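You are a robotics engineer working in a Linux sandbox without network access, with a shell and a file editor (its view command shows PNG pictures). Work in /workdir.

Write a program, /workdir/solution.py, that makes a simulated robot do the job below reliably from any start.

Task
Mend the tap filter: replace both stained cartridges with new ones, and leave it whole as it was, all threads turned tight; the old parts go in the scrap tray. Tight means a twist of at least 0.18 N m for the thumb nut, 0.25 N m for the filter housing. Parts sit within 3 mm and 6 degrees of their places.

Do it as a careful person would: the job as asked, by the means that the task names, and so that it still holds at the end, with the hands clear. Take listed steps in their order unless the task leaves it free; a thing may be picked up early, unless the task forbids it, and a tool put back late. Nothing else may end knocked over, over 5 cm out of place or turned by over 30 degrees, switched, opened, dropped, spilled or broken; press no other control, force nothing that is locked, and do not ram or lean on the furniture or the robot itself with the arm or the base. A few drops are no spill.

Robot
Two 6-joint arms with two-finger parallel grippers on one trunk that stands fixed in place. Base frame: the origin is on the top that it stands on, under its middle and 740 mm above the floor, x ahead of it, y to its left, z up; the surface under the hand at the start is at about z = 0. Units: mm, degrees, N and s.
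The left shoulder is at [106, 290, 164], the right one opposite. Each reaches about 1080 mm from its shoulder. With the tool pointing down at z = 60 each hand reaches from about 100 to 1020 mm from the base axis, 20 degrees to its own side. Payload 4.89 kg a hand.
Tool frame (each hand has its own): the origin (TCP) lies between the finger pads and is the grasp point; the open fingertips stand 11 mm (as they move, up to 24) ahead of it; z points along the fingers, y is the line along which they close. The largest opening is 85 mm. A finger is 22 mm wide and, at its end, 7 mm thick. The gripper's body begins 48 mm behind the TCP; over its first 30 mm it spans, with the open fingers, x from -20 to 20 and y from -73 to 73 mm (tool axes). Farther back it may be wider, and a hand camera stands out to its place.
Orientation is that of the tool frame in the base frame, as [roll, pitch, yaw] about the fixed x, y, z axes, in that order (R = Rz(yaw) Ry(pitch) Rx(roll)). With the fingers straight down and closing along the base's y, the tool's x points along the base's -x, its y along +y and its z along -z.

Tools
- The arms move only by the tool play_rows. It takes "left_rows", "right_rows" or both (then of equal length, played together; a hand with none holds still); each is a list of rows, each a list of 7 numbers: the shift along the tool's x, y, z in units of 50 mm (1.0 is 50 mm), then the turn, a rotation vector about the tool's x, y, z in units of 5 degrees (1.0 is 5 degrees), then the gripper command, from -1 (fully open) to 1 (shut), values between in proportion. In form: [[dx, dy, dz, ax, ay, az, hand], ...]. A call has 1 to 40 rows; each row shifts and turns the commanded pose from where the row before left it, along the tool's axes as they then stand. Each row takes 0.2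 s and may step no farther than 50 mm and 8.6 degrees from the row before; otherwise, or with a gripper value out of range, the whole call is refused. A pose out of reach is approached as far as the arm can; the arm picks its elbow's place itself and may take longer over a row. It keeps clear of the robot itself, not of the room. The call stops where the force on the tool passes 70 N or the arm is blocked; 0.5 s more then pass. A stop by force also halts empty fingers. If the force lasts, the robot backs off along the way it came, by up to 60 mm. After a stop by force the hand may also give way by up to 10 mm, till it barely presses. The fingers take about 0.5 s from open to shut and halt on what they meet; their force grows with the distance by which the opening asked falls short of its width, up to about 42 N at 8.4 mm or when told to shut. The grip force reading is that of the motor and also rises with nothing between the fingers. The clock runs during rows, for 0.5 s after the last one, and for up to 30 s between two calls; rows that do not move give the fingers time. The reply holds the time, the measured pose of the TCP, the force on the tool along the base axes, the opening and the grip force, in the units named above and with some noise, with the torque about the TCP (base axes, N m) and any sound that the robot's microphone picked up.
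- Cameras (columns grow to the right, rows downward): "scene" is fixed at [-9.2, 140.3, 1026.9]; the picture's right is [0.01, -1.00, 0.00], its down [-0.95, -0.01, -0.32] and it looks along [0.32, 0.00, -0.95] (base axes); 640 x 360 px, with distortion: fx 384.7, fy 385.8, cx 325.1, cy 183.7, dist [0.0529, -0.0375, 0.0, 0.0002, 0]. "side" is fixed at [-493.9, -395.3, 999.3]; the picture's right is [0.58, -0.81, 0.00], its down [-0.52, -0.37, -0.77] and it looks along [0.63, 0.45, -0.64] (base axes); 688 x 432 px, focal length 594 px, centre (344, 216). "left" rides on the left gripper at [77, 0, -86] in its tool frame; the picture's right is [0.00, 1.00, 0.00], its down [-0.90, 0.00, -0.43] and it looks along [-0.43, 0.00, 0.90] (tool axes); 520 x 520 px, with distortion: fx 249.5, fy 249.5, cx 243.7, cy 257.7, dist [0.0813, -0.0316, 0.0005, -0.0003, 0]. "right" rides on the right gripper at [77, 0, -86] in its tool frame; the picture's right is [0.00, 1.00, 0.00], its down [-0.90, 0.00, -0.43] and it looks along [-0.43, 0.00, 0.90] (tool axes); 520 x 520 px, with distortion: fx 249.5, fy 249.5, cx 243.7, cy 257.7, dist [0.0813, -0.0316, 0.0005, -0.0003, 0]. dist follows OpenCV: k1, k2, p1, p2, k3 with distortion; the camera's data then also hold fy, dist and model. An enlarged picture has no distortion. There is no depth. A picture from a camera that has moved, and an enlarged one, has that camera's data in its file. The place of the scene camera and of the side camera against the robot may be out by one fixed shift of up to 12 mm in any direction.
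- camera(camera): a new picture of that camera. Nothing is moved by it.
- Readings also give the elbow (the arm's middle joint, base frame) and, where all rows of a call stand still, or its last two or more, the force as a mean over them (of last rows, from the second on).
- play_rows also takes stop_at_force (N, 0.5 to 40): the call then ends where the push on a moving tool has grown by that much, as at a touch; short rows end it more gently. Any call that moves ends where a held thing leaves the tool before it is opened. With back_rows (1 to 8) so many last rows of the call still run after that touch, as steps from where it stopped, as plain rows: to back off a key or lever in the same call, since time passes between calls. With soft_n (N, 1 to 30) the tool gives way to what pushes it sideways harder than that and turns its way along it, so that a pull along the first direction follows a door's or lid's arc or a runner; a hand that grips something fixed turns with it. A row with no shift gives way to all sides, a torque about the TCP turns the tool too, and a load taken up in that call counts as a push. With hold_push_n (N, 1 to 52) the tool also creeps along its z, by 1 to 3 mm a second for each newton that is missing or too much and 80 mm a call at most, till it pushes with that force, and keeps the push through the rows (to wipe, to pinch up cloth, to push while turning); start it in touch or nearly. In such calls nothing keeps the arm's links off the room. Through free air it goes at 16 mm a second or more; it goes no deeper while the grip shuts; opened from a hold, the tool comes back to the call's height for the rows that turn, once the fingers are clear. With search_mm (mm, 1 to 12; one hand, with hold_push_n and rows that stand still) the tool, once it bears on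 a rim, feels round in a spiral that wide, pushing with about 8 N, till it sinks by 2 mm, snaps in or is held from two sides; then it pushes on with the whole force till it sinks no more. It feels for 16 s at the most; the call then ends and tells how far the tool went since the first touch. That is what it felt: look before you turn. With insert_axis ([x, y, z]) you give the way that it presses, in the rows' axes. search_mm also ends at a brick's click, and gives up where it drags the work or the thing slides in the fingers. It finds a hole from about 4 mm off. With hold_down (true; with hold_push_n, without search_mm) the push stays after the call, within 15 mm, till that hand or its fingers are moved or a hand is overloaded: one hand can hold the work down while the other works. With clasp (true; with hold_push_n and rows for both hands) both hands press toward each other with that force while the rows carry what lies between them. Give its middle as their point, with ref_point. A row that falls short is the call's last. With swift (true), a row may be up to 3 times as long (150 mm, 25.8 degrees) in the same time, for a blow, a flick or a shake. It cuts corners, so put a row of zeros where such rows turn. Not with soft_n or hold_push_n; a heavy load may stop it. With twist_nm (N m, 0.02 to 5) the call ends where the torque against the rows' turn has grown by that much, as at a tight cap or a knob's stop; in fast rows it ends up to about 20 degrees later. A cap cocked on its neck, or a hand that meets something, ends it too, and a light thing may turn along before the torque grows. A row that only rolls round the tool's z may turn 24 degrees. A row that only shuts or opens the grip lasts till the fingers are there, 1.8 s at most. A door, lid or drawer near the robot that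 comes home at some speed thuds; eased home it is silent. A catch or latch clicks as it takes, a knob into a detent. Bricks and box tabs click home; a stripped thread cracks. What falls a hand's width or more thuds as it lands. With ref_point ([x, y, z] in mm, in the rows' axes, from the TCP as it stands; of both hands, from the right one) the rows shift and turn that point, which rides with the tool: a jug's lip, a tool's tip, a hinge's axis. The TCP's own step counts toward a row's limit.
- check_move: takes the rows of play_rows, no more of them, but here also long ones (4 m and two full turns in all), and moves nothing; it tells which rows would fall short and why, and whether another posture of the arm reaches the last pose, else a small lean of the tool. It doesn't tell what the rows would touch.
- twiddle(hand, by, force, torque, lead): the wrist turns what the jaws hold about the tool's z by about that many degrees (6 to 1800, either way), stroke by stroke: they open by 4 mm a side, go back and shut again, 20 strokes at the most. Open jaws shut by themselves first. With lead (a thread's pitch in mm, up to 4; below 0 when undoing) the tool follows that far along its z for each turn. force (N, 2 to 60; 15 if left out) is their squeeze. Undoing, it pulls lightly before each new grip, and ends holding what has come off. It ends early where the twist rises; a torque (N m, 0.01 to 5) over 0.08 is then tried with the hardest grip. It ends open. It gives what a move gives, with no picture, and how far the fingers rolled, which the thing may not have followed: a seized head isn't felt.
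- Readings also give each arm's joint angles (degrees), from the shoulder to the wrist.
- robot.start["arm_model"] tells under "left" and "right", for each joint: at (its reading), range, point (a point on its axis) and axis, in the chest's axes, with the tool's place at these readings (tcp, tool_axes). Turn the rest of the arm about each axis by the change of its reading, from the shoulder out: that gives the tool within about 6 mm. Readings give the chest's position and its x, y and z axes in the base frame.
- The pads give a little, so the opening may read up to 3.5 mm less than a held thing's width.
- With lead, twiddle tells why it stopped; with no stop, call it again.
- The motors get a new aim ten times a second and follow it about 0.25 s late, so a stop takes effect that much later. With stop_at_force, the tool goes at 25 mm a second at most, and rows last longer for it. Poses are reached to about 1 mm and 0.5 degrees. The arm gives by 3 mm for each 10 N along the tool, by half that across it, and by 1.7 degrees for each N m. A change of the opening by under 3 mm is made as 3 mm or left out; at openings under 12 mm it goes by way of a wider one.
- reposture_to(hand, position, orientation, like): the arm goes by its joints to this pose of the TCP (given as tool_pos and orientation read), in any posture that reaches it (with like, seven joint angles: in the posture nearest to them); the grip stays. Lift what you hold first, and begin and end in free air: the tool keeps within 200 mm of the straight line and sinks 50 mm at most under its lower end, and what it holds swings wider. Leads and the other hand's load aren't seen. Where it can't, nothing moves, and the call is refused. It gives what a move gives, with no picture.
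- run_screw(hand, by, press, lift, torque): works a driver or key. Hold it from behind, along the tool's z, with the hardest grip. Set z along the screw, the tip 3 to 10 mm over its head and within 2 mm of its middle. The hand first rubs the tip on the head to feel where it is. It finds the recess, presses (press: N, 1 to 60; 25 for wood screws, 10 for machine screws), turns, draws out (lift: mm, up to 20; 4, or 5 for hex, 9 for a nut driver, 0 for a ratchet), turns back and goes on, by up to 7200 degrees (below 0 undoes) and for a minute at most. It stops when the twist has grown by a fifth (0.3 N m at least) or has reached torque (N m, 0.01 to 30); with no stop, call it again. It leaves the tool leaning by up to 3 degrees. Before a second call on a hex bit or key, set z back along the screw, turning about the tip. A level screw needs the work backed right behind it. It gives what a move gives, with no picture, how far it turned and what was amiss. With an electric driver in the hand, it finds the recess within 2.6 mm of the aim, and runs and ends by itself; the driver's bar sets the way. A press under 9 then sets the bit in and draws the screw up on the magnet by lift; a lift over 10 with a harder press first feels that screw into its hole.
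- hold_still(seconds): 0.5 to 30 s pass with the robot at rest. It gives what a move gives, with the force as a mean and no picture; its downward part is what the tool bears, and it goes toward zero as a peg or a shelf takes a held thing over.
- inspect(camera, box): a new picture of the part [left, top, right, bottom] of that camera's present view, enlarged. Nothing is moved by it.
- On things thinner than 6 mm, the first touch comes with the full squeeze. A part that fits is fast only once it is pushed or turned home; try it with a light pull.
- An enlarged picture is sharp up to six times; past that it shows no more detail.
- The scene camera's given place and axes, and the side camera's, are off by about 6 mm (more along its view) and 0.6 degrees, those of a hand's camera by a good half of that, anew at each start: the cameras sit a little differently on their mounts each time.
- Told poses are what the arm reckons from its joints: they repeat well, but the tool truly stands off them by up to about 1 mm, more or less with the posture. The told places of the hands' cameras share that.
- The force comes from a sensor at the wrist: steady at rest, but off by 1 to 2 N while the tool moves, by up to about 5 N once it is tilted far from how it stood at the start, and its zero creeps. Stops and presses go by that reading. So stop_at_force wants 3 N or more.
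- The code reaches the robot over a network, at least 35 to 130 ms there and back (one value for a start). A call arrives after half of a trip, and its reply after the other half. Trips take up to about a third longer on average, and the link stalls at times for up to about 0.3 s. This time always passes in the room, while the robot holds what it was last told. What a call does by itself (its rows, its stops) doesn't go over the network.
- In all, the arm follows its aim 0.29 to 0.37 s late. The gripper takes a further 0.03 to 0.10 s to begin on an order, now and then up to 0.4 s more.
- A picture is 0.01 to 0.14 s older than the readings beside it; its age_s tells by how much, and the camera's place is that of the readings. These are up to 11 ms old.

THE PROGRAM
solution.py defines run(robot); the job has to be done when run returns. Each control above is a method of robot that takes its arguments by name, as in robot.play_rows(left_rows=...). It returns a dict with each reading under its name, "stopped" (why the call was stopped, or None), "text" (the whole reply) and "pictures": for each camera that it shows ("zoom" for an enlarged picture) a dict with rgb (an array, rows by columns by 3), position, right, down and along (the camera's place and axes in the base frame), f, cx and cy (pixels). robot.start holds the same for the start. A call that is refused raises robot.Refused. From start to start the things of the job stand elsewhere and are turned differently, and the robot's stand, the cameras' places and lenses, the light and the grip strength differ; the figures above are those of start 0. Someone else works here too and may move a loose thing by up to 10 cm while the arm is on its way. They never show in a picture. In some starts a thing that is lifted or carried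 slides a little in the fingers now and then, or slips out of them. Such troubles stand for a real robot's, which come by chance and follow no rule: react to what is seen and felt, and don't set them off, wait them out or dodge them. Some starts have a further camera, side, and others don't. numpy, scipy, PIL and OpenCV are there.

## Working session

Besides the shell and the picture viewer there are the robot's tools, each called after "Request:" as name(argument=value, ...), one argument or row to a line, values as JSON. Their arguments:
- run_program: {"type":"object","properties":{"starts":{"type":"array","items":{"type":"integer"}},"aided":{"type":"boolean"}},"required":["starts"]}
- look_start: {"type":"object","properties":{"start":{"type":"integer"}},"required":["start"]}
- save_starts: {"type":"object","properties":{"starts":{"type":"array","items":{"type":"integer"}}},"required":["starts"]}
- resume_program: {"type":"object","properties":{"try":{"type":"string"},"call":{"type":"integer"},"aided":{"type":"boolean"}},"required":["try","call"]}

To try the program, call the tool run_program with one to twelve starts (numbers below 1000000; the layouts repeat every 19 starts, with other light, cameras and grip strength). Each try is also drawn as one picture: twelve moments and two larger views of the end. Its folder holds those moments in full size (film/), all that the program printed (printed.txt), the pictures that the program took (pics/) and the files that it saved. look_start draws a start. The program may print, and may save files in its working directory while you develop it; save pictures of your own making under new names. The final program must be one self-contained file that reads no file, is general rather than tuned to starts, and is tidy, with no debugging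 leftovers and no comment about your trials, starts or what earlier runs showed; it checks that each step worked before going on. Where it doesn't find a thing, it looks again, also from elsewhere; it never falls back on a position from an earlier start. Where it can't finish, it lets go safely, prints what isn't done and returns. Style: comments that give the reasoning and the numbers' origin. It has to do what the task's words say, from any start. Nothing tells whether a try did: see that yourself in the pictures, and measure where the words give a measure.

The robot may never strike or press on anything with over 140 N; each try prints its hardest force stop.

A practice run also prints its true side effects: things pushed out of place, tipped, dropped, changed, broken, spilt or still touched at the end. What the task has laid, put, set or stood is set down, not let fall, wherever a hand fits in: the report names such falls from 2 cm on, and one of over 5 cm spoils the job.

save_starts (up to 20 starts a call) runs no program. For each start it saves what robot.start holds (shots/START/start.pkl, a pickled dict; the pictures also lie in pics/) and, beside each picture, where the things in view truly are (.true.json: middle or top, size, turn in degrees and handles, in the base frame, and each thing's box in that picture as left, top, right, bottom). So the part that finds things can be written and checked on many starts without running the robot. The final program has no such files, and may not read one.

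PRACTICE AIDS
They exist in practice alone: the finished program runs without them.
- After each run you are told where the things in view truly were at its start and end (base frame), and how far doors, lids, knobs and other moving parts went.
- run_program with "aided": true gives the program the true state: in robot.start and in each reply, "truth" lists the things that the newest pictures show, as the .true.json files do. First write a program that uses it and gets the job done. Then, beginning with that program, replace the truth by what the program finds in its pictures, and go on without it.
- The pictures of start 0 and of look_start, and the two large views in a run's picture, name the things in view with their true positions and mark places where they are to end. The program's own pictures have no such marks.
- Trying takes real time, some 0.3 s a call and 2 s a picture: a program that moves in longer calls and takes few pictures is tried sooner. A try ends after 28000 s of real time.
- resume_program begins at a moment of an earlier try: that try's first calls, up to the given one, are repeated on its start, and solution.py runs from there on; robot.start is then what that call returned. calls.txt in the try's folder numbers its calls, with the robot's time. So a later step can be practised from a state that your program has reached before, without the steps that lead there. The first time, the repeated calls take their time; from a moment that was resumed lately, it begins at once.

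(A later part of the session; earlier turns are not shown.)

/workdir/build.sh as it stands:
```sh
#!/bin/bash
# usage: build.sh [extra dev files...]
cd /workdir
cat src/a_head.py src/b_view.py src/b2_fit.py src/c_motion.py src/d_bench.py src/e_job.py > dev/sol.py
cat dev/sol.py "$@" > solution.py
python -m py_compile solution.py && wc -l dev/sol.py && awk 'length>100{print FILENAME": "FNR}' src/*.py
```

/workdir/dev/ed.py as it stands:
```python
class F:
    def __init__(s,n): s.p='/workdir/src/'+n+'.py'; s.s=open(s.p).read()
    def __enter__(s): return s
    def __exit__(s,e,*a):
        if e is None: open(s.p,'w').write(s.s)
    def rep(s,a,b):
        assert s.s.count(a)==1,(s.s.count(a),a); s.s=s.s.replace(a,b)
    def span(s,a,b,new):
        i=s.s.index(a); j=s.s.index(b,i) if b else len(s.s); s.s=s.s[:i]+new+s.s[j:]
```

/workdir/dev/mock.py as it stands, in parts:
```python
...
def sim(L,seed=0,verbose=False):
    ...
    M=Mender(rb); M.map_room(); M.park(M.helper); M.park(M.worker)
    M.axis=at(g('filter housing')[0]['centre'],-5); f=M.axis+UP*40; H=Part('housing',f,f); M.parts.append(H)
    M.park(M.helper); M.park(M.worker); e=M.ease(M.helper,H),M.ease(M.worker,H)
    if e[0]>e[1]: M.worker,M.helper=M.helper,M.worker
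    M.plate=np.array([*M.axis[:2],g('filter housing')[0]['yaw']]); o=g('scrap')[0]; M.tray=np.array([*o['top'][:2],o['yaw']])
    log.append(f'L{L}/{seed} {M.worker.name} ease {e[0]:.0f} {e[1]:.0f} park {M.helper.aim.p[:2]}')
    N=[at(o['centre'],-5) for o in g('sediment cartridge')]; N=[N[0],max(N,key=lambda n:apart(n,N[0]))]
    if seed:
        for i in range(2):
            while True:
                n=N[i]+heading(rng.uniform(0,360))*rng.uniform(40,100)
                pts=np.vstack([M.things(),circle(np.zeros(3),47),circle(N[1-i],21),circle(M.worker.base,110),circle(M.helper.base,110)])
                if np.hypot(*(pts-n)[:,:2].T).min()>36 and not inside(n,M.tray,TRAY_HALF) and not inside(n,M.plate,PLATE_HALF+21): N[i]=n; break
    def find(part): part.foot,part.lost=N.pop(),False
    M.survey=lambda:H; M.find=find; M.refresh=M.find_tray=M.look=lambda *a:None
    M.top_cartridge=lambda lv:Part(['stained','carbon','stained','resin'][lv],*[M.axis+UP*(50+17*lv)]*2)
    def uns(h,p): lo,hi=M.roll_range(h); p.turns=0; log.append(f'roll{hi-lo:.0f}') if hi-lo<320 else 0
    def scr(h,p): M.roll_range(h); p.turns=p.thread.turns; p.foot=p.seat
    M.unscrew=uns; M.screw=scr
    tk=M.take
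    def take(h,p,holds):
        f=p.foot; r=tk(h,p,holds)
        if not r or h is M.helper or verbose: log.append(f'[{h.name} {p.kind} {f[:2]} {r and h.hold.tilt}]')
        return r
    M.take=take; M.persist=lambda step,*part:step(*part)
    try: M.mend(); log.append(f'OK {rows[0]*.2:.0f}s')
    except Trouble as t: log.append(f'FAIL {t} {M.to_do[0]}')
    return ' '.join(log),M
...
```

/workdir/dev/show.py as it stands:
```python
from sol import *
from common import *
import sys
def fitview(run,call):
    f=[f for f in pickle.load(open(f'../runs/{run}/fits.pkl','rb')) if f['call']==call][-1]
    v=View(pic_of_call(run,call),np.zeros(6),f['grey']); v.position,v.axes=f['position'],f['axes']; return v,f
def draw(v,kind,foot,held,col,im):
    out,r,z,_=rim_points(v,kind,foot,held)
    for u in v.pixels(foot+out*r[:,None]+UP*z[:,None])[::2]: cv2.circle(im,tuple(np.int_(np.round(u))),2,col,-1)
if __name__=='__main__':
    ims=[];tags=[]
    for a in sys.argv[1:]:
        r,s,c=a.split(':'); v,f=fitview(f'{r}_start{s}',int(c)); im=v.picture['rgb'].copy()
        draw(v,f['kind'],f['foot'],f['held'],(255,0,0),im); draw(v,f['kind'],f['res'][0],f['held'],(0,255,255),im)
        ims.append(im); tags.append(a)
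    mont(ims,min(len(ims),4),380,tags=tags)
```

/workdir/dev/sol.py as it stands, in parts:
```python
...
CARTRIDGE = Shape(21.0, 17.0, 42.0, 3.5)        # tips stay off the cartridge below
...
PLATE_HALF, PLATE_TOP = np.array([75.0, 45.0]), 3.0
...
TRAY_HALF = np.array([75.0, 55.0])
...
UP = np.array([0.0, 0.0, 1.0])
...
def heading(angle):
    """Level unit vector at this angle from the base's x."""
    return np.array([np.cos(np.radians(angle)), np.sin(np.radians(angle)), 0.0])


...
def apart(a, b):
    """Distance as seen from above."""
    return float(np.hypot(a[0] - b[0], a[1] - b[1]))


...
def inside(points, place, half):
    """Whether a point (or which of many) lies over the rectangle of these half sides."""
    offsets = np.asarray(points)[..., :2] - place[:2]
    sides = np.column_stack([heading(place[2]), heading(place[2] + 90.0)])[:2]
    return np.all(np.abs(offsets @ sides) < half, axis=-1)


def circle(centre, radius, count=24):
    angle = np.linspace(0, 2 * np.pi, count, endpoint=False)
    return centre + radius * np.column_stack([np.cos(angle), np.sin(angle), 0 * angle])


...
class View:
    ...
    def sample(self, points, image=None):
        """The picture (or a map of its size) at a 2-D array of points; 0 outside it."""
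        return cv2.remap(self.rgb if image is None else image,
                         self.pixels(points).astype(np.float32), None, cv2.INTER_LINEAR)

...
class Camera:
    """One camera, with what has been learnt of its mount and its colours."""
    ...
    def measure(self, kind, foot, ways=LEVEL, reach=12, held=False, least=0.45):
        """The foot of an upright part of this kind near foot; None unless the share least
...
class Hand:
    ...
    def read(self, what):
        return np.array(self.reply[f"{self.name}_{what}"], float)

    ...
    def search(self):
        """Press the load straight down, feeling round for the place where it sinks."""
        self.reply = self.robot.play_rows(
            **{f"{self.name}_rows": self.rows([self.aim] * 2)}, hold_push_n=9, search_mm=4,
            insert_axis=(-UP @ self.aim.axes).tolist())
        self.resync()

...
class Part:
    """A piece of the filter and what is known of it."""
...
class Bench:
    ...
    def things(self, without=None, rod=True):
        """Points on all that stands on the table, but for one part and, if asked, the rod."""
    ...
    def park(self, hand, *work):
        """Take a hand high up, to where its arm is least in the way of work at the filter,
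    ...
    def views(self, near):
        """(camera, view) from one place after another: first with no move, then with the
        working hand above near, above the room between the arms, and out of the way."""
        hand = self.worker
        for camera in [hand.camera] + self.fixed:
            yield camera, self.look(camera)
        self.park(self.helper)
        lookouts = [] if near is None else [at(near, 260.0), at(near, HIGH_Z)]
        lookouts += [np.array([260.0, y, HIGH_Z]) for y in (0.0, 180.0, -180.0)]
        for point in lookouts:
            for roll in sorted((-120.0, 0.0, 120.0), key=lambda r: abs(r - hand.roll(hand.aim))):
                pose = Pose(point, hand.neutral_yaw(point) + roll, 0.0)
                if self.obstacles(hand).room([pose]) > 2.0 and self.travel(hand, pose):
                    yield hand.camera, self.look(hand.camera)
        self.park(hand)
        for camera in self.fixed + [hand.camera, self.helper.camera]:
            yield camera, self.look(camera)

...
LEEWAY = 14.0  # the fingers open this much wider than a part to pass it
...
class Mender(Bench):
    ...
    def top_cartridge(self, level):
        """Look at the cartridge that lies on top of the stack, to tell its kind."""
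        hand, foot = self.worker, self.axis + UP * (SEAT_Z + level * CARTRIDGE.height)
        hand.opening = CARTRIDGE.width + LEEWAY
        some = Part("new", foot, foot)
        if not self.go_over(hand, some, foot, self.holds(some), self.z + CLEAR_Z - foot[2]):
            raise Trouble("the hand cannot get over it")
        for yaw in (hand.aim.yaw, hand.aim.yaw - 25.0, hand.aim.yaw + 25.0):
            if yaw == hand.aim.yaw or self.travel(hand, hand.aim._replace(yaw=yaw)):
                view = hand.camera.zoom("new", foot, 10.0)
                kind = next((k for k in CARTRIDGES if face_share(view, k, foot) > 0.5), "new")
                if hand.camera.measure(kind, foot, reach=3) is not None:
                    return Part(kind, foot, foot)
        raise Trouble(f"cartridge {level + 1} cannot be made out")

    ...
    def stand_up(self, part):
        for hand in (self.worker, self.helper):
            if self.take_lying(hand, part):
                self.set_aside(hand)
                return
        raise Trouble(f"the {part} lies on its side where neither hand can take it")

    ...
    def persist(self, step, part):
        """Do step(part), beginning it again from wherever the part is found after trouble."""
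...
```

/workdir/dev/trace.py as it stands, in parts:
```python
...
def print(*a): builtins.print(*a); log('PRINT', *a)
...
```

Request:
run_program(
  starts=[139,140,141,142,143,144,145,146,147,148,149,150],
)

```text
start 139: the program ran to its end; ended at 425 s after 231 calls; force stops 0; side effects: none; picture: runs/021_start139/film.png
truly, at the start (base frame, mm): bowl seal middle [271.0, 163.0, 33.0], turned -105.0 degrees; sediment cartridge middle [188.0, -5.0, 3.0], turned -115.0 degrees; carbon cartridge middle [271.0, 163.0, 70.0], turned -105.0 degrees; sediment cartridge middle [418.0, 116.0, 3.0], turned 73.0 degrees; resin cartridge middle [271.0, 163.0, 104.0], turned -105.0 degrees; filter housing middle [271.0, 163.0, 87.0], turned -105.0 degrees; stained cartridge middle [271.0, 163.0, 53.0], turned -105.0 degrees; stained cartridge middle [271.0, 163.0, 87.0], turned -105.0 degrees; scrap top [137.0, -157.0, -1.0], turned 106.0 degrees; leaflet middle [586.0, 105.0, 127.0], turned -99.0 degrees
truly, at the end (base frame, mm): bowl seal middle [271.0, 163.0, 33.0], turned -105.0 degrees; sediment cartridge middle [188.0, -5.0, 3.0], turned -115.0 degrees; carbon cartridge middle [271.0, 163.0, 70.0], turned -104.0 degrees; sediment cartridge middle [418.0, 116.0, 3.0], turned 73.0 degrees; resin cartridge middle [143.0, 144.0, 3.0], turned -94.0 degrees; thumb nut middle [380.0, 228.0, 2.0], turned 64.0 degrees; filter housing middle [335.0, 4.0, 47.0], turned 59.0 degrees; stained cartridge middle [271.0, 163.0, 53.0], turned -104.0 degrees; stained cartridge middle [141.0, -189.0, 7.0], turned -94.0 degrees; scrap top [137.0, -157.0, -1.0], turned 106.0 degrees; scrap tray middle [137.0, -157.0, 9.0], turned 106.0 degrees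; leaflet middle [586.0, 105.0, 127.0], turned -99.0 degrees
Trouble with the stack: the hand cannot get over it
Trouble with the stack: the hand cannot get over it
Trouble with the stack: the hand cannot get over it
Trouble with the stack: the hand cannot get over it
Trouble with the stack: the hand cannot get over it
Trouble with the stack: the hand cannot get over it
Trouble with the stack: the hand cannot get over it
Trouble with the stack: the hand cannot get over it
Stopped: gave up on the stack. Not done: take the stained cartridges out; stack the cartridges; tighten the nut; tighten the housing; see the old cartridges lie in the tray.

start 140: the program ran to its end; ended at 721 s after 410 calls; force stops 0; side effects: none; picture: runs/021_start140/film.png
truly, at the start (base frame, mm): bowl seal middle [321.0, 85.0, 35.0], turned -99.0 degrees; sediment cartridge middle [91.0, 59.0, 5.0], turned 8.0 degrees; carbon cartridge middle [321.0, 85.0, 72.0], turned -99.0 degrees; sediment cartridge middle [212.0, 162.0, 5.0], turned -87.0 degrees; resin cartridge middle [321.0, 85.0, 106.0], turned -99.0 degrees; filter housing middle [321.0, 85.0, 89.0], turned -99.0 degrees; stained cartridge middle [321.0, 85.0, 55.0], turned -99.0 degrees; stained cartridge middle [321.0, 85.0, 89.0], turned -99.0 degrees; scrap top [343.0, -107.0, 1.0], turned -77.0 degrees; leaflet middle [645.0, 116.0, 129.0], turned -115.0 degrees; scrap tray middle [343.0, -107.0, 11.0], turned -77.0 degrees
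truly, at the end (base frame, mm): bowl seal middle [321.0, 85.0, 35.0], turned -99.0 degrees; sediment cartridge middle [322.0, 86.0, 55.0], turned 8.0 degrees; carbon cartridge middle [322.0, 85.0, 72.0], turned -99.0 degrees; sediment cartridge middle [321.0, 85.0, 89.0], turned -86.0 degrees; resin cartridge middle [321.0, 85.0, 106.0], turned -110.0 degrees; filter housing middle [321.0, 85.0, 89.0], turned 62.0 degrees; stained cartridge middle [338.0, -79.0, 9.0], turned -128.0 degrees; stained cartridge middle [347.0, -134.0, 9.0], turned -159.0 degrees; scrap top [343.0, -107.0, 1.0], turned -77.0 degrees; scrap tray middle [343.0, -107.0, 11.0], turned -77.0 degrees; leaflet middle [645.0, 116.0, 129.0], turned -115.0 degrees
The nut is tightened to 0.3 N m.
The housing is tightened to 0.4 N m.
The filter is mended, and the old cartridges lie in the tray.

start 141: the program ran to its end; ended at 747 s after 424 calls; force stops 0; side effects: none; picture: runs/021_start141/film.png
truly, at the start (base frame, mm): bowl seal middle [317.0, 44.0, 35.0], turned -97.0 degrees; sediment cartridge middle [96.0, -82.0, 6.0], turned 88.0 degrees; carbon cartridge middle [317.0, 44.0, 73.0], turned -97.0 degrees; sediment cartridge middle [258.0, -125.0, 6.0], turned 163.0 degrees; resin cartridge middle [317.0, 44.0, 107.0], turned -97.0 degrees; filter housing middle [317.0, 44.0, 89.0], turned -97.0 degrees; stained cartridge middle [317.0, 44.0, 56.0], turned -97.0 degrees; stained cartridge middle [317.0, 44.0, 90.0], turned -97.0 degrees; scrap top [374.0, -234.0, 1.0], turned -123.0 degrees; leaflet middle [640.0, 143.0, 130.0], turned -107.0 degrees; scrap tray middle [374.0, -234.0, 11.0], turned -123.0 degrees
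truly, at the end (base frame, mm): bowl seal middle [317.0, 44.0, 35.0], turned -97.0 degrees; sediment cartridge middle [317.0, 44.0, 90.0], turned 88.0 degrees; carbon cartridge middle [317.0, 44.0, 73.0], turned -98.0 degrees; sediment cartridge middle [317.0, 44.0, 56.0], turned 164.0 degrees; resin cartridge middle [317.0, 44.0, 107.0], turned -96.0 degrees; filter housing middle [317.0, 44.0, 89.0], turned 92.0 degrees; stained cartridge middle [391.0, -211.0, 10.0], turned -127.0 degrees; stained cartridge middle [358.0, -255.0, 10.0], turned 164.0 degrees; scrap top [374.0, -234.0, 1.0], turned -123.0 degrees; leaflet middle [640.0, 143.0, 130.0], turned -107.0 degrees; scrap tray middle [374.0, -234.0, 11.0], turned -123.0 degrees
Trouble with the nut: it is not where it was last seen
The nut is tightened to 0.3 N m.
The housing is tightened to 0.4 N m.
The filter is mended, and the old cartridges lie in the tray.

start 142: the program ran to its end; ended at 734 s after 426 calls; force stops 0; side effects: none; picture: runs/021_start142/film.png
truly, at the start (base frame, mm): bowl seal middle [350.0, 158.0, 28.0], turned -90.0 degrees; sediment cartridge middle [176.0, -105.0, -1.0], turned 156.0 degrees; carbon cartridge middle [350.0, 158.0, 66.0], turned -90.0 degrees; sediment cartridge middle [216.0, 116.0, -1.0], turned -136.0 degrees; resin cartridge middle [350.0, 158.0, 100.0], turned -90.0 degrees; filter housing middle [350.0, 158.0, 82.0], turned -90.0 degrees; stained cartridge middle [350.0, 158.0, 49.0], turned -90.0 degrees; stained cartridge middle [350.0, 158.0, 83.0], turned -90.0 degrees; scrap top [396.0, -63.0, -6.0], turned 153.0 degrees; scrap tray middle [396.0, -63.0, 4.0], turned 153.0 degrees; leaflet middle [671.0, 219.0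, 123.0], turned -83.0 degrees
truly, at the end (base frame, mm): bowl seal middle [350.0, 158.0, 28.0], turned -90.0 degrees; sediment cartridge middle [349.0, 159.0, 49.0], turned 157.0 degrees; carbon cartridge middle [350.0, 159.0, 66.0], turned -90.0 degrees; sediment cartridge middle [350.0, 158.0, 83.0], turned -137.0 degrees; resin cartridge middle [349.0, 158.0, 100.0], turned -89.0 degrees; filter housing middle [350.0, 158.0, 82.0], turned 82.0 degrees; stained cartridge middle [424.0, -77.0, 3.0], turned -120.0 degrees; stained cartridge middle [365.0, -47.0, 3.0], turned -110.0 degrees; scrap top [396.0, -63.0, -6.0], turned 153.0 degrees; leaflet middle [671.0, 219.0, 123.0], turned -83.0 degrees; scrap tray middle [396.0, -63.0, 4.0], turned 153.0 degrees
The nut is tightened to 0.3 N m.
The housing is tightened to 0.4 N m.
The filter is mended, and the old cartridges lie in the tray.

start 143: the program ran to its end; ended at 778 s after 420 calls; force stops 0; side effects: none; picture: runs/021_start143/film.png
truly, at the start (base frame, mm): bowl seal middle [243.0, 116.0, 36.0], turned -77.0 degrees; sediment cartridge middle [158.0, 6.0, 6.0], turned 83.0 degrees; carbon cartridge middle [243.0, 116.0, 73.0], turned -77.0 degrees; sediment cartridge middle [100.0, 123.0, 6.0], turned -102.0 degrees; resin cartridge middle [243.0, 116.0, 107.0], turned -77.0 degrees; filter housing middle [243.0, 116.0, 90.0], turned -77.0 degrees; stained cartridge middle [243.0, 116.0, 56.0], turned -77.0 degrees; stained cartridge middle [243.0, 116.0, 90.0], turned -77.0 degrees; scrap top [324.0, -90.0, 2.0], turned -84.0 degrees; leaflet middle [541.0, 272.0, 130.0], turned -85.0 degrees; scrap tray middle [324.0, -90.0, 12.0], turned -84.0 degrees
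truly, at the end (base frame, mm): bowl seal middle [243.0, 116.0, 36.0], turned -77.0 degrees; sediment cartridge middle [243.0, 116.0, 56.0], turned 82.0 degrees; carbon cartridge middle [242.0, 116.0, 73.0], turned -77.0 degrees; sediment cartridge middle [244.0, 116.0, 90.0], turned -101.0 degrees; resin cartridge middle [243.0, 116.0, 107.0], turned -76.0 degrees; filter housing middle [243.0, 116.0, 90.0], turned 93.0 degrees; stained cartridge middle [322.0, -62.0, 10.0], turned -76.0 degrees; stained cartridge middle [325.0, -120.0, 10.0], turned -147.0 degrees; scrap top [324.0, -90.0, 2.0], turned -84.0 degrees; scrap tray middle [324.0, -90.0, 12.0], turned -84.0 degrees
Trouble with the new cartridge: it is not where it was last seen
The nut is tightened to 0.3 N m.
The housing is tightened to 0.4 N m.
The filter is mended, and the old cartridges lie in the tray.

start 144: the program ran to its end; ended at 721 s after 412 calls; force stops 0; side effects: none; picture: runs/021_start144/film.png
truly, at the start (base frame, mm): bowl seal middle [343.0, 130.0, 34.0], turned -98.0 degrees; sediment cartridge middle [333.0, -2.0, 4.0], turned -63.0 degrees; carbon cartridge middle [343.0, 130.0, 71.0], turned -98.0 degrees; sediment cartridge middle [257.0, -31.0, 4.0], turned -112.0 degrees; resin cartridge middle [343.0, 130.0, 105.0], turned -98.0 degrees; filter housing middle [343.0, 130.0, 88.0], turned -98.0 degrees; stained cartridge middle [343.0, 130.0, 54.0], turned -98.0 degrees; stained cartridge middle [343.0, 130.0, 88.0], turned -98.0 degrees; scrap top [181.0, 157.0, 0.0], turned 112.0 degrees; leaflet middle [559.0, 0.0, 128.0], turned -103.0 degrees; scrap tray middle [181.0, 157.0, 10.0], turned 112.0 degrees
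truly, at the end (base frame, mm): bowl seal middle [343.0, 130.0, 34.0], turned -98.0 degrees; sediment cartridge middle [343.0, 130.0, 88.0], turned -63.0 degrees; carbon cartridge middle [343.0, 131.0, 71.0], turned -98.0 degrees; sediment cartridge middle [344.0, 130.0, 54.0], turned -111.0 degrees; resin cartridge middle [343.0, 131.0, 105.0], turned -98.0 degrees; filter housing middle [343.0, 130.0, 88.0], turned 52.0 degrees; stained cartridge middle [171.0, 183.0, 8.0], turned 62.0 degrees; stained cartridge middle [192.0, 131.0, 8.0], turned -158.0 degrees; scrap top [181.0, 157.0, 0.0], turned 112.0 degrees; leaflet middle [559.0, 0.0, 128.0], turned -103.0 degrees
The nut is tightened to 0.3 N m.
The housing is tightened to 0.4 N m.
The filter is mended, and the old cartridges lie in the tray.

start 145: the program ran to its end; ended at 743 s after 427 calls; force stops 0; side effects: none; picture: runs/021_start145/film.png
truly, at the start (base frame, mm): bowl seal middle [252.0, 172.0, 33.0], turned -76.0 degrees; sediment cartridge middle [145.0, 112.0, 3.0], turned 50.0 degrees; carbon cartridge middle [252.0, 172.0, 70.0], turned -76.0 degrees; sediment cartridge middle [317.0, 52.0, 3.0], turned -19.0 degrees; resin cartridge middle [252.0, 172.0, 104.0], turned -76.0 degrees; filter housing middle [252.0, 172.0, 87.0], turned -76.0 degrees; stained cartridge middle [252.0, 172.0, 53.0], turned -76.0 degrees; stained cartridge middle [252.0, 172.0, 87.0], turned -76.0 degrees; scrap top [158.0, -130.0, -1.0], turned 150.0 degrees; leaflet middle [525.0, 361.0, 127.0], turned -89.0 degrees
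truly, at the end (base frame, mm): bowl seal middle [252.0, 172.0, 33.0], turned -76.0 degrees; sediment cartridge middle [253.0, 172.0, 87.0], turned 50.0 degrees; carbon cartridge middle [253.0, 172.0, 70.0], turned -80.0 degrees; sediment cartridge middle [253.0, 172.0, 53.0], turned -20.0 degrees; resin cartridge middle [252.0, 173.0, 104.0], turned -86.0 degrees; filter housing middle [252.0, 172.0, 87.0], turned 85.0 degrees; stained cartridge middle [133.0, -115.0, 7.0], turned -90.0 degrees; stained cartridge middle [181.0, -141.0, 7.0], turned -96.0 degrees; scrap top [158.0, -130.0, -1.0], turned 150.0 degrees
Trouble with the carbon cartridge: it is not between the fingers
The nut is tightened to 0.3 N m.
The housing is tightened to 0.4 N m.
The filter is mended, and the old cartridges lie in the tray.

start 146: the program ran to its end; ended at 809 s after 426 calls; force stops 0; side effects: none; picture: runs/021_start146/film.png
truly, at the start (base frame, mm): bowl seal middle [101.0, -118.0, 37.0], turned 121.0 degrees; sediment cartridge middle [-11.0, -126.0, 8.0], turned -7.0 degrees; carbon cartridge middle [101.0, -118.0, 75.0], turned 121.0 degrees; sediment cartridge middle [209.0, -62.0, 8.0], turned -21.0 degrees; resin cartridge middle [101.0, -118.0, 109.0], turned 121.0 degrees; filter housing middle [101.0, -118.0, 91.0], turned 121.0 degrees; stained cartridge middle [101.0, -118.0, 58.0], turned 121.0 degrees; stained cartridge middle [101.0, -118.0, 92.0], turned 121.0 degrees; scrap top [215.0, 169.0, 3.0], turned 149.0 degrees
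truly, at the end (base frame, mm): bowl seal middle [101.0, -118.0, 37.0], turned 121.0 degrees; sediment cartridge middle [102.0, -118.0, 58.0], turned -27.0 degrees; carbon cartridge middle [102.0, -117.0, 75.0], turned 132.0 degrees; sediment cartridge middle [101.0, -118.0, 92.0], turned -21.0 degrees; resin cartridge middle [102.0, -117.0, 109.0], turned 125.0 degrees; thumb nut middle [101.0, -118.0, 125.0], turned -90.0 degrees; filter housing middle [101.0, -118.0, 91.0], turned -49.0 degrees; stained cartridge middle [192.0, 183.0, 12.0], turned 15.0 degrees; stained cartridge middle [243.0, 150.0, 12.0], turned 152.0 degrees; scrap top [215.0, 169.0, 3.0], turned 149.0 degrees
Trouble with the carbon cartridge: stopped in row 8 (left hand): the held thing left the tool; the commanded pose is now the measured one
The nut is tightened to 0.3 N m.
The housing is tightened to 0.4 N m.
The filter is mended, and the old cartridges lie in the tray.

start 147: the program ran to its end; ended at 745 s after 417 calls; force stops 0; side effects: none; picture: runs/021_start147/film.png
truly, at the start (base frame, mm): bowl seal middle [269.0, 92.0, 37.0], turned -78.0 degrees; sediment cartridge middle [127.0, -127.0, 7.0], turned 118.0 degrees; carbon cartridge middle [269.0, 92.0, 74.0], turned -78.0 degrees; sediment cartridge middle [161.0, 116.0, 7.0], turned -26.0 degrees; resin cartridge middle [269.0, 92.0, 108.0], turned -78.0 degrees; filter housing middle [269.0, 92.0, 91.0], turned -78.0 degrees; stained cartridge middle [269.0, 92.0, 57.0], turned -78.0 degrees; stained cartridge middle [269.0, 92.0, 91.0], turned -78.0 degrees; scrap top [319.0, -126.0, 3.0], turned 74.0 degrees; leaflet middle [542.0, 265.0, 131.0], turned -65.0 degrees; scrap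 tray middle [319.0, -126.0, 13.0], turned 74.0 degrees
truly, at the end (base frame, mm): bowl seal middle [269.0, 92.0, 37.0], turned -78.0 degrees; sediment cartridge middle [269.0, 93.0, 57.0], turned 118.0 degrees; carbon cartridge middle [269.0, 93.0, 74.0], turned -78.0 degrees; sediment cartridge middle [268.0, 93.0, 91.0], turned -26.0 degrees; resin cartridge middle [269.0, 92.0, 108.0], turned -78.0 degrees; filter housing middle [269.0, 92.0, 91.0], turned 91.0 degrees; stained cartridge middle [329.0, -98.0, 11.0], turned -98.0 degrees; stained cartridge middle [306.0, -153.0, 11.0], turned -177.0 degrees; scrap top [319.0, -126.0, 3.0], turned 74.0 degrees; leaflet middle [542.0, 265.0, 131.0], turned -65.0 degrees; scrap tray middle [319.0, -126.0, 13.0], turned 74.0 degrees
The nut is tightened to 0.3 N m.
The housing is tightened to 0.4 N m.
The filter is mended, and the old cartridges lie in the tray.

start 148: the program ran to its end; ended at 762 s after 426 calls; force stops 0; side effects: none; picture: runs/021_start148/film.png
truly, at the start (base frame, mm): bowl seal middle [295.0, 204.0, 38.0], turned -81.0 degrees; sediment cartridge middle [86.0, 11.0, 8.0], turned 165.0 degrees; carbon cartridge middle [295.0, 204.0, 75.0], turned -81.0 degrees; sediment cartridge middle [384.0, 70.0, 8.0], turned 65.0 degrees; resin cartridge middle [295.0, 204.0, 109.0], turned -81.0 degrees; filter housing middle [295.0, 204.0, 92.0], turned -81.0 degrees; stained cartridge middle [295.0, 204.0, 58.0], turned -81.0 degrees; stained cartridge middle [295.0, 204.0, 92.0], turned -81.0 degrees; scrap top [445.0, -59.0, 4.0], turned -48.0 degrees; scrap tray middle [445.0, -59.0, 14.0], turned -48.0 degrees; leaflet middle [553.0, 331.0, 133.0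], turned -94.0 degrees
truly, at the end (base frame, mm): bowl seal middle [295.0, 204.0, 38.0], turned -81.0 degrees; sediment cartridge middle [296.0, 204.0, 92.0], turned 165.0 degrees; carbon cartridge middle [295.0, 204.0, 75.0], turned -13.0 degrees; sediment cartridge middle [295.0, 203.0, 58.0], turned 93.0 degrees; resin cartridge middle [296.0, 204.0, 109.0], turned -90.0 degrees; filter housing middle [295.0, 204.0, 92.0], turned 106.0 degrees; stained cartridge middle [424.0, -35.0, 12.0], turned -122.0 degrees; stained cartridge middle [465.0, -81.0, 12.0], turned -121.0 degrees; scrap top [445.0, -59.0, 4.0], turned -48.0 degrees; scrap tray middle [445.0, -59.0, 14.0], turned -48.0 degrees
Trouble with the carbon cartridge: stopped in row 18 (right hand): the held thing left the tool; the commanded pose is now the measured one
The nut is tightened to 0.3 N m.
The housing is tightened to 0.4 N m.
The filter is mended, and the old cartridges lie in the tray.

start 149: the program ran to its end; ended at 757 s after 429 calls; force stops 0; side effects: none; picture: runs/021_start149/film.png
truly, at the start (base frame, mm): bowl seal middle [212.0, 96.0, 31.0], turned -103.0 degrees; sediment cartridge middle [291.0, 32.0, 2.0], turned -84.0 degrees; carbon cartridge middle [212.0, 96.0, 68.0], turned -103.0 degrees; sediment cartridge middle [81.0, -40.0, 2.0], turned -21.0 degrees; resin cartridge middle [212.0, 96.0, 102.0], turned -103.0 degrees; filter housing middle [212.0, 96.0, 85.0], turned -103.0 degrees; stained cartridge middle [212.0, 96.0, 52.0], turned -103.0 degrees; stained cartridge middle [212.0, 96.0, 85.0], turned -103.0 degrees; scrap top [230.0, -95.0, -3.0], turned -94.0 degrees; leaflet middle [461.0, -69.0, 126.0], turned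 -98.0 degrees
truly, at the end (base frame, mm): bowl seal middle [212.0, 96.0, 31.0], turned -103.0 degrees; sediment cartridge middle [212.0, 96.0, 85.0], turned -83.0 degrees; carbon cartridge middle [212.0, 96.0, 69.0], turned -103.0 degrees; sediment cartridge middle [212.0, 95.0, 52.0], turned -21.0 degrees; resin cartridge middle [212.0, 96.0, 102.0], turned -103.0 degrees; filter housing middle [212.0, 96.0, 85.0], turned -2.0 degrees; stained cartridge middle [234.0, -65.0, 6.0], turned -113.0 degrees; stained cartridge middle [228.0, -124.0, 6.0], turned 176.0 degrees; scrap top [230.0, -95.0, -3.0], turned -94.0 degrees; leaflet middle [461.0, -69.0, 126.0], turned -98.0 degrees
Trouble with the new cartridge: it is not where it was last seen
The nut is tightened to 0.3 N m.
The housing is tightened to 0.4 N m.
The filter is mended, and the old cartridges lie in the tray.

start 150: the program ran to its end; ended at 772 s after 419 calls; force stops 0; side effects: none; picture: runs/021_start150/film.png
truly, at the start (base frame, mm): bowl seal middle [277.0, 170.0, 35.0], turned -77.0 degrees; sediment cartridge middle [198.0, 19.0, 5.0], turned 20.0 degrees; carbon cartridge middle [277.0, 170.0, 72.0], turned -77.0 degrees; sediment cartridge middle [64.0, -123.0, 5.0], turned -59.0 degrees; resin cartridge middle [277.0, 170.0, 106.0], turned -77.0 degrees; filter housing middle [277.0, 170.0, 89.0], turned -77.0 degrees; stained cartridge middle [277.0, 170.0, 55.0], turned -77.0 degrees; stained cartridge middle [277.0, 170.0, 89.0], turned -77.0 degrees; scrap top [305.0, -122.0, 1.0], turned -67.0 degrees; leaflet middle [579.0, 101.0, 129.0], turned -87.0 degrees
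truly, at the end (base frame, mm): bowl seal middle [277.0, 170.0, 35.0], turned -77.0 degrees; sediment cartridge middle [277.0, 170.0, 89.0], turned 20.0 degrees; carbon cartridge middle [277.0, 171.0, 72.0], turned -78.0 degrees; sediment cartridge middle [276.0, 170.0, 55.0], turned -59.0 degrees; resin cartridge middle [277.0, 170.0, 106.0], turned -77.0 degrees; filter housing middle [277.0, 170.0, 89.0], turned 79.0 degrees; stained cartridge middle [296.0, -97.0, 9.0], turned -58.0 degrees; stained cartridge middle [314.0, -147.0, 9.0], turned -98.0 degrees; scrap top [305.0, -122.0, 1.0], turned -67.0 degrees; leaflet middle [579.0, 101.0, 129.0], turned -87.0 degrees; scrap tray middle [305.0, -122.0, 11.0], turned -67.0 degrees
The nut is tightened to 0.3 N m.
The housing is tightened to 0.4 N m.
The filter is mended, and the old cartridges lie in the tray.
```

```bash
cd /workdir/runs && grep -E "leaflet|ease" 021_start139/out.txt | head; grep -B22 -m1 "cannot get over it" 021_start139/out.txt | sed -E 's/ +/ /g' | cut -c1-170 | uniq -c -w 12; grep -E "travel.*True" 021_start139/out.txt | tail -5; grep -c . 021_start139/out.txt; grep -E "travel.*False" 021_start139/out.txt | head -3
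```

```text
    0.0  leaflet [491.1 114.7 350.7]
   14.0  ease  left housing -> 26.15  
   14.0  ease  right housing -> 30.27  
   68.7  leaflet [494.1 120.5  -9.1]
      5  315.1 travel right ([ 126.1 -127.9 93.5] y103 t0) -> False 
      1  315.1 set_aside right
      1  340.3 travel right ([348.3 308.1 49.5] y393 t0) -> True 
      1  345.3 feel right ([348.3 308.1 13.5] y393 t0) 4.00 10.00 -> True [348.9 307.9 20. ]
      1  349.0 measure right stained [348.3 308.1 -6.2] -> [348.8 307.8 -6.2] d=[ 0.4 -0.3 0. ] q=0.87 face=1.00 ways=2 held=False call=188 
      1  349.0 take left stained cartridge [hold0,hold30,hold50]
      1  358.9 travel right ([ 510.4 -159.8 400. ] y195 t0) -> True 
      1  366.9 travel left ([348.8 307.8 68. ] y255 t0) -> True 
      1  366.9 measure left stained [348.8 307.8 -6.2] -> [346.7 310.1 -6.2] d=[-2.1 2.3 0. ] q=0.93 face=1.00 ways=2 held=False call=196 
      1  373.1 feel left ([346.7 310.1 19.5] y255 t0) 5.00 -> False [346.4 309.9 19.6]
      1  373.1 measure left stained [346.7 310.1 -6.2] -> [346.9 311. -6.2] d=[0.2 0.9 0. ] q=0.81 face=1.00 ways=2 held=True call=200 
      1  378.7 lay_in_tray left
      1  387.9 travel left ([ 141.3 -185.9 93.5] y265 t0) -> True 
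      3  387.9 tray None
      1  393.8 feel left ([ 141.3 -185.9 17.5] y265 t0) 4.00 10.00 -> True [ 141.3 -186.7 23.6]
      1  397.6 measure left stained [ 141.3 -185.9 -2.2] -> [ 138.3 -187.3 -2.2] d=[-2.9 -1.4 0. ] q=0.91 face=1.00 ways=2 held=False call=214 
      1  397.6 PRINT Trouble with the stack: the hand cannot get over it
  305.7    travel  right ([271.3 162.5 169. ] y393 t0) -> True  
  340.3    travel  right ([348.3 308.1  49.5] y393 t0) -> True  
  358.9    travel  right ([ 510.4 -159.8  400. ] y195 t0) -> True  
  366.9    travel  left ([348.8 307.8  68. ] y255 t0) -> True  
  387.9    travel  left ([ 141.3 -185.9   93.5] y265 t0) -> True  
124
  315.1    travel  right ([ 126.1 -127.9   93.5] y383 t0) -> False  
  315.1    travel  right ([ 126.1 -127.9   93.5] y363 t0) -> False  
  315.1    travel  right ([ 126.1 -127.9   93.5] y343 t0) -> False  
```

View /workdir/runs/021_start139/film.png

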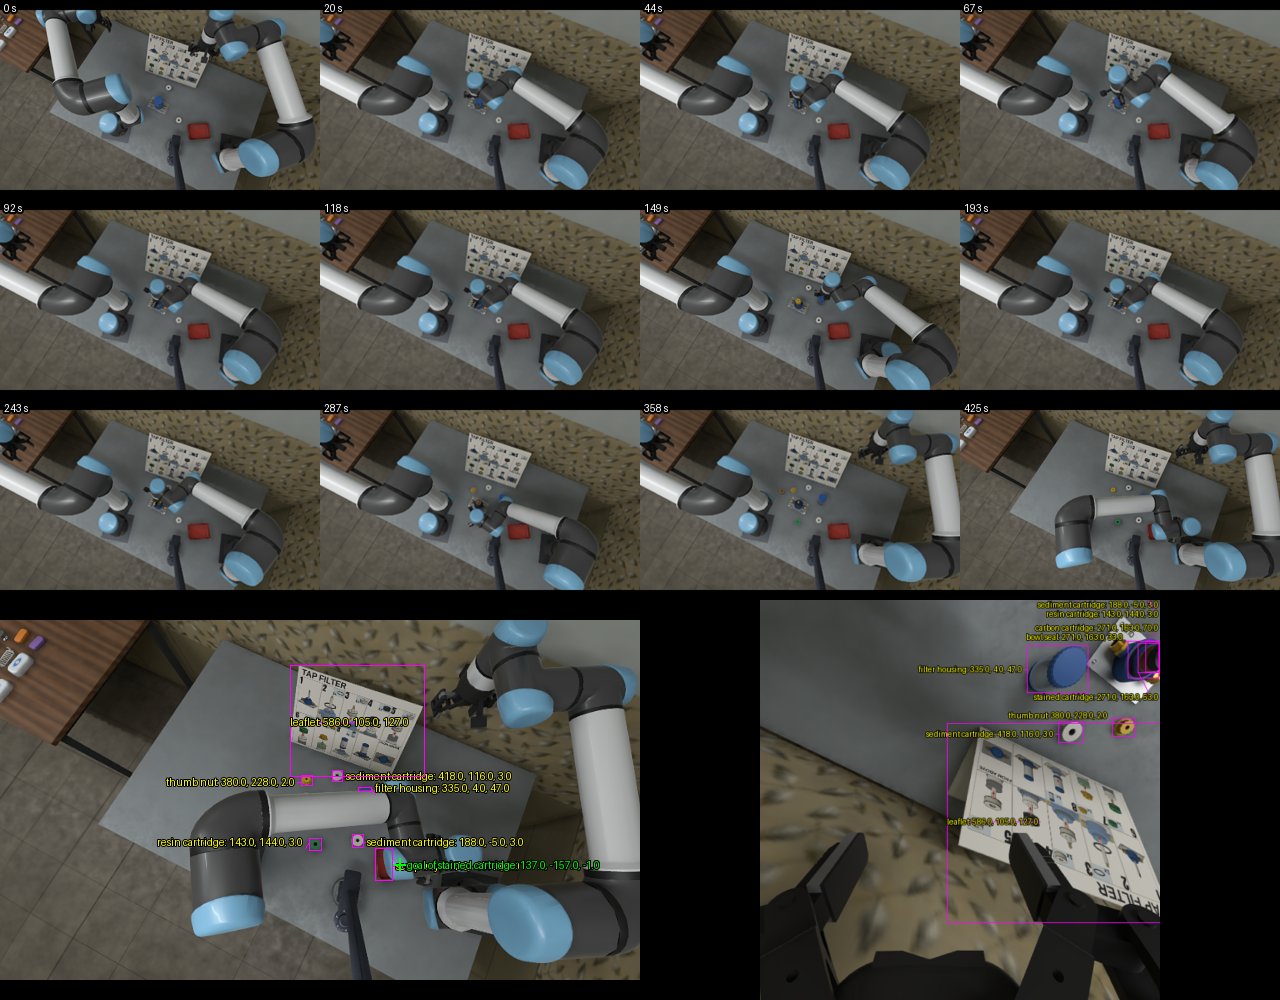

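```bash
cd /workdir/runs && grep -h CHECK 021_start139/out.txt | sed -E 's/ +/ /g' | cut -c1-190 | head -3; grep -c CHECK 0{16,17,21}_*/out.txt | grep -v ":0"; cd ../dev; python - <<'E'
from ed import F
with F('e_job') as f:
    f.rep('''        hand.opening = CARTRIDGE.width + LEEWAY
        some =''','''        self.park(self.helper)
        hand.opening = CARTRIDGE.width + LEEWAY
        some =''')
s=open('mock.py').read()
s=s.replace("M.refresh=M.find_tray=M.look=lambda *a:None","M.refresh=M.find_tray=M.look=M.without_known=lambda *a:None")
s=s.replace("    M.top_cartridge=lambda lv:Part(['stained','carbon','stained','resin'][lv],*[M.axis+UP*(50+17*lv)]*2)\n","    Camera.zoom=lambda *a:None; sol.face_share=lambda v,k,f:float(k==['stained','carbon','stained','resin'][round((f[2]-M.z-50)/17)])\n")
open('mock.py','w').write(s)
E
cd .. && ./build.sh dev/trace.py && cd dev && time python t25.py | sed 's/ her hand can take it//g'
```

```text
016_start19/out.txt:64
017_start131/out.txt:4
017_start133/out.txt:128
017_start136/out.txt:2
017_start19/out.txt:64
1655 dev/sol.py
L0 FAIL[housing [212. 281.] 353] FAIL[housing [222. 276.] 202] l85 r50 r-72 l50 FAIL[new [110.  44.] 301] FAIL[new [156. 161.] 322]
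L1 r85 r-72 r-72 r85 r50 r50 r50 r50
L2 r85 r-40 r50 r50 FAIL[housing [132.  70.] 57] r50 r50 l50
L3 l70 r85 r50 r-72 r85 r50 r50 l50
L4 r-72 r-72 r50 r50 r85 r50 r50 r50
L5 FAIL[housing [164.  80.] 50] FAIL[housing [195. 190.] 333] r85 l85 FAIL[housing [150.  94.] 24] l50 FAIL[new [192.  69.] 38] r50
L6 r70 r50 r50 r-70 r-70 l50 r50 r50
L7 r50 r85 r70 r50 r-72 r50 r50 r50
L8 r85 l85 l85 FAIL[housing [121.  83.] 233] l85 r50 r50 r50
L9 r-70 r50 r50 r50 FAIL[housing [207. 136.] 22] r50 r50 r50
L10 l-72 FAIL[housing [  92. -114.] 117] r50 r-72 r70 r50 r50 r50
L11 r50 r50 r50 r-70 r50 r50 r50 r50
L12 r-70 FAIL[housing [363.  90.] 163] r-70 r50 r50 r50 r50 FAIL[new [133.   4.] 102]
L13 l50 FAIL[housing [133.   1.] 147] l50 l70 l-40 l50 l50 l50
L14 r50 r50 r50 r50 r50 r50 r50 r50
L15 r50 FAIL[housing [163. 210.] 340] r50 r50 FAIL[housing [210. 106.] 62] r50 r50 r50
L16 r50 r70 r70 r-72 r85 r50 l50 l50
L17 l85 FAIL[housing [221.  48.] 64] FAIL[housing [141.  47.] 163] r85 FAIL[housing [139.  33.] 176] r50 r50 r50
L18 r85 r70 r85 r85 FAIL[housing [ 524. -223.] 86] r50 l50 r50
real	4m14.584s
user	8m8.265s
sys	0m1.044s
```

```bash
cd /workdir/dev && cat > t33.py <<'E'
import glob,re,sys,numpy as np
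for d in sorted(glob.glob('../runs/0*_*')):
    if d.split('/')[-1][:3] in ('018','019','020') or d.split('/')[-1][:3]<'016': continue
    L=open(d+'/out.txt').read().split('\n')
    for i,l in enumerate(L):
        if re.search('PRINT.*(not where it was last|not between)',l):
            m=re.search(r'measure \w+ (\w+) \[(.*?)\]',L[i-1]); a=np.array(m[2].split(),float)
            for j,k in enumerate(L[i:]):
                n=re.search(r'measure \w+ '+m[1]+r' .*-> \[(.*?)\]',k)
                if n: b=np.array(n[1].split(),float); print(d.split('/')[-1],m[1],a[:2],b[:2],round(np.hypot(*(b-a)[:2])),'t',l.split()[0],k.split()[0]); break
            break
E
python t33.py; python - <<'E'
s=open('mock.py').read()
s=s.replace("    M.take=take; M.persist=lambda step,*part:step(*part)\n","""    def persist(step,p):
        if seed and step.__name__=='fit' and p.kind!='new' and rng.random()<0.5:
            while True:
                n=p.foot+heading(rng.uniform(0,360))*rng.uniform(40,100)
                pts=np.vstack([M.things(p),circle(np.zeros(3),47),circle(M.worker.base,110),circle(M.helper.base,110)])
                if np.hypot(*(pts-n)[:,:2].T).min()>p.shape.radius+15 and not inside(n,M.tray,TRAY_HALF) and not inside(n,M.plate,PLATE_HALF+p.shape.radius): p.foot=n; break
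        step(p)
    M.take=take; M.persist=persist
""")
s=s.replace("        for i in range(2):\n            while True:","        for i in range(2):\n            while rng.random()<0.7:")
open('mock.py','w').write(s)
E
time timeout 570 python mock.py "[1,2,3,4,5]" "range(19)" | cut -c1-330
```

```text
016_start22 new [127.  183.1] [ 35.5 149.4] 98 t 451.4 459.8
016_start23 housing [389.3  24.7] [454.7  78.2] 84 t 684.0 688.9
016_start27 new [ 258. -126.] [ 169.5 -132.5] 89 t 367.1 375.2
016_start28 housing [338.8 334.2] [285.5 294.9] 66 t 666.2 673.4
017_start131 new [  62.4 -122.6] [ 145.6 -165.6] 94 t 394.7 403.2
017_start134 new [219.7 169.5] [159.9 152.6] 62 t 438.8 449.0
017_start136 nut [224.5 -13.4] [322.7   1.5] 99 t 521.8 530.8
017_start137 new [164.4 187. ] [161.3 271.2] 84 t 465.9 476.3
017_start21 nut [302.7 -57.5] [302.6 -57.5] 0 t 669.1 677.6
021_start141 nut [371. -72.] [296.7 -89. ] 76 t 500.1 508.4
021_start143 new [158.4   5.3] [114.6 -27.1] 54 t 381.1 389.7
021_start145 carbon [289.1 -34.3] [ 299.  -104.5] 71 t 399.8 409.9
021_start149 new [291.5  30.4] [218.9  95.5] 98 t 445.3 453.5
L13/3 left ease 31 -6 park [ 169. -826.] FAIL there is no way to the filter stack the cartridges
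real	5m36.639s
user	11m3.200s
sys	0m2.891s
```

```bash
cd /workdir/dev && grep -A7 "not where" ../runs/021_start149/out.txt | sed -E 's/ +/ /g' | cut -c1-150; cat > t34.py <<'E'
import re
from show import *
def job(d):
    run=d.split('/')[-1]; out=[]
    for l in open(d+'/out.txt').read().split('\n'):
        m=re.search(r'measure (\w+) (new|carbon).*-> (\[).*face=([\d.]+).*held=(\w+) call=(\d+)',l)
        if m:
            v,f=fitview(run,int(m[6])); foot=f['res'][0]
            face=v.sample(np.array([circle(foot+UP*17,s*42) for s in (0.27,0.38)])).reshape(-1,3)
            out.append((m[2],m[1],float(np.median(face.max(1))),float(np.median(face[:,0]/face[:,2])),run,m[6]))
    return out
from multiprocessing import Pool
with Pool(2) as p: R=sum(p.map(job,sorted(glob.glob('../runs/01[67]_*')+glob.glob('../runs/021_*'))),[])
for k in ('new','carbon'):
  for fixed in (0,1):
    a=[r for r in R if r[0]==k and (r[1] in('scene','side'))==fixed]
    if a: print(k,fixed,len(a),*[np.percentile([r[i] for r in a],[0,1,5,50,95,99,100]).round(2) for i in (2,3)])
print(sorted([r for r in R if r[0]=='new'],key=lambda r:r[3])[:4])
E
python t34.py
```

```text
 445.3 PRINT Trouble with the new cartridge: it is not where it was last seen
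 445.3 let_go 
 452.4 feel right ([291.5 30.4 190.8] y94 t0) 20.00 -> False [291.4 29.8 191.7]
 453.5 find new cartridge
 453.5 measure right new [212.3 94.6 76.8] -> [218.9 95.5 76.8] d=[6.7 0.9 0. ] q=0.50 face=0.83 ways=2 held=False call=283 
 453.5 measure right new [345. 87.5 -7.2] -> [345.7 86.7 -7.2] d=[ 0.7 -0.8 0. ] q=0.93 face=1.00 ways=2 held=False call=284 
 453.5 tray [231.3 -90.7 85.6]
 453.5 fit new cartridge
new 0 350 [0.61 0.65 0.75 1.43 1.87 2.02 2.16] [1.03 1.06 1.08 1.09 1.14 1.15 1.17]
new 1 3 [1.92 1.92 1.92 1.93 1.94 1.94 1.94] [1.09 1.09 1.09 1.09 1.1  1.1  1.1 ]
carbon 0 246 [0.22 0.25 0.28 0.54 0.81 0.85 0.87] [0.97 0.99 1.   1.03 1.05 1.07 1.08]
[('new', 'right', 0.6062968969345093, 1.0283927917480469, '021_start149', '283'), ('new', 'right', 1.8106251955032349, 1.046255111694336, '021_start145', '286'), ('new', 'right', 1.810607671737671, 1.0479912757873535, '021_start145', '52'), ('new', 'right', 1.8749467134475708, 1.0610833168029785, '021_start145', '300')]
```

```bash
cd /workdir/dev && python - <<'E'
from ed import F
with F('d_bench') as f:
    f.rep('''            if part.seat is not None:
                seen = camera.measure(part.kind, part.rest, reach=6)
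                if seen is not None and apart(seen, self.axis) < 5.0:
''','''            # Only the calibrated camera tells one level of the stack from the next.
            if part.seat is not None and camera is self.worker.camera:
                seen = camera.measure(part.kind, part.rest, reach=6, least=0.55)
                if seen is not None and apart(seen, self.axis) < 3.0:
''')
E
cd .. && ./build.sh dev/trace.py; tail -22 runs/021_start150/calls.txt | head -12; cat dev/e2.py | head -40; grep -hE "measure (right|left) .*\] -> \[" runs/021_*/out.txt | python -c "
import sys,re,numpy as np
R={}
for l in sys.stdin:
    m=re.search(r'measure \w+ (\w+) \[(.*?)\].*d=\[(.*?)\] q=([\d.]+) face=([\d.]+) ways=(\d) held=(\w)',l)
    z=float(m[2].split()[2]); R.setdefault((m[1],'rod' if z>25 else 'table',m[6],m[7]),[]).append((np.linalg.norm(np.array(m[3].split(),float)),float(m[4]),float(m[5])))
for k,v in sorted(R.items()):
    v=np.array(v); print(*k,len(v),'d',np.percentile(v[:,0],[50,90,100]).round(1),'q',np.percentile(v[:,1],[0,10,50]).round(2),'face',v[:,2].min())
"
```

```text
1656 dev/sol.py
398 705.6 s play_rows
399 709.8 s play_rows
400 711.0 s play_rows
401 713.0 s play_rows
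402 717.2 s play_rows
403 718.5 s play_rows
404 722.7 s play_rows
405 724.8 s play_rows
406 726.3 s play_rows
407 727.7 s play_rows
408 730.1 s play_rows
409 732.0 s play_rows
def state(a,tag):
    r=a.pic(); o=[o for o in r['truth'] if 'nut' in o['name']]
    l=a.last
    print(tag,'t',l['time'],'j7',l['right_joint angles'][6],'T',l['right_wrist_torque'][2],'Fz',l['right_force'][2],'w',l['right_grip_width'],[(x.get('yaw'),x.get('centre',x.get('top'))[2]) for x in o],(l['stopped'] or '')[:170])
def run(robot):
    a=A(robot,'right'); state(a,'begin'); print([o for o in a.pic()['truth'] if 'nut' in o['name']])
    a.rows([[0,0,0,0,0,-20/5,a.g]]*6,tag='q')
    a.g=1; a.rows([[0]*6+[1]]*2,tag='q'); state(a,'shut')
    def roll(deg,speed,**k):
        n=int(np.ceil(abs(deg)/(0.2*speed)))
        for i in range(0,n,40):
            r=a.rows([[0,0,1.25*deg/360/n/50,0,0,deg/n/5,a.g]]*min(40,n-i),tag='q',**k)
            if r['stopped']: return True
    for i in range(8):
        s=roll(32,4,twist_nm=0.15); state(a,'fwd')
        if s: break
    for i in range(3): a.last=robot.hold_still(seconds=1); state(a,'rest')
    for target in (0.1,0.2,0.3,0.45):
        for i in range(14):
            roll(-0.4,2); state(a,'  back')
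        a.last=robot.hold_still(seconds=1)
        roll(16,1,twist_nm=target); state(a,f'tight {target}')
        for i in range(2): a.last=robot.hold_still(seconds=1); state(a,'rest')
    for i in range(14):
        roll(-0.4,2); state(a,'  back')
carbon rod 1 T 11 d [0.4 0.8 0.9] q [0.64 0.65 0.81] face 1.0
carbon rod 2 F 33 d [0.5 1.  1.2] q [0.69 0.73 0.76] face 0.81
carbon table 2 F 28 d [ 0.5  2.  14.5] q [0.7  0.74 0.83] face 1.0
carbon table 2 T 13 d [0.2 0.4 0.4] q [0.67 0.72 0.89] face 1.0
housing rod 1 T 11 d [0.4 0.8 1.1] q [0.71 0.71 0.84] face 1.0
housing rod 2 F 35 d [ 0.3  8.2 19.9] q [0.49 0.68 0.94] face 1.0
housing table 2 F 23 d [0.4 1.1 2. ] q [0.83 0.86 1.  ] face 1.0
housing table 2 T 11 d [0.3 0.4 0.5] q [0.81 0.87 0.91] face 1.0
new rod 1 T 22 d [0.4 0.8 0.9] q [0.67 0.7  0.9 ] face 1.0
new rod 2 F 23 d [0.4 1.  6.8] q [0.5  0.74 0.81] face 0.83
new table 2 F 48 d [1.1 2.3 3. ] q [0.78 0.93 0.98] face 0.85
new table 2 T 22 d [0.2 0.5 0.6] q [0.74 0.95 0.99] face 0.75
nut rod 1 T 11 d [0.5 1.2 1.3] q [0.71 0.73 0.92] face 0.88
nut rod 2 F 23 d [0.2 0.3 0.4] q [0.67 0.69 0.84] face 1.0
nut table 2 F 24 d [0.5 0.9 4.8] q [0.69 0.76 0.86] face 1.0
nut table 2 T 11 d [0.2 0.4 0.4] q [0.66 0.7  0.8 ] face 0.92
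resin rod 1 T 11 d [0.5 1.  1.1] q [0.81 0.83 0.92] face 1.0
resin rod 2 F 35 d [0.4 0.8 1. ] q [0.71 0.73 0.78] face 1.0
resin table 2 F 23 d [0.7 1.2 1.3] q [0.82 0.82 0.87] face 1.0
resin table 2 T 11 d [0.2 0.4 0.6] q [0.77 0.78 0.8 ] face 1.0
stained rod 2 F 46 d [0.3 0.6 0.9] q [0.74 0.76 0.81] face 0.92
stained table 2 F 25 d [0.6 2.4 5.2] q [0.87 0.89 0.98] face 1.0
stained table 2 T 1 d [0.9 0.9 0.9] q [0.81 0.81 0.81] face 1.0
```

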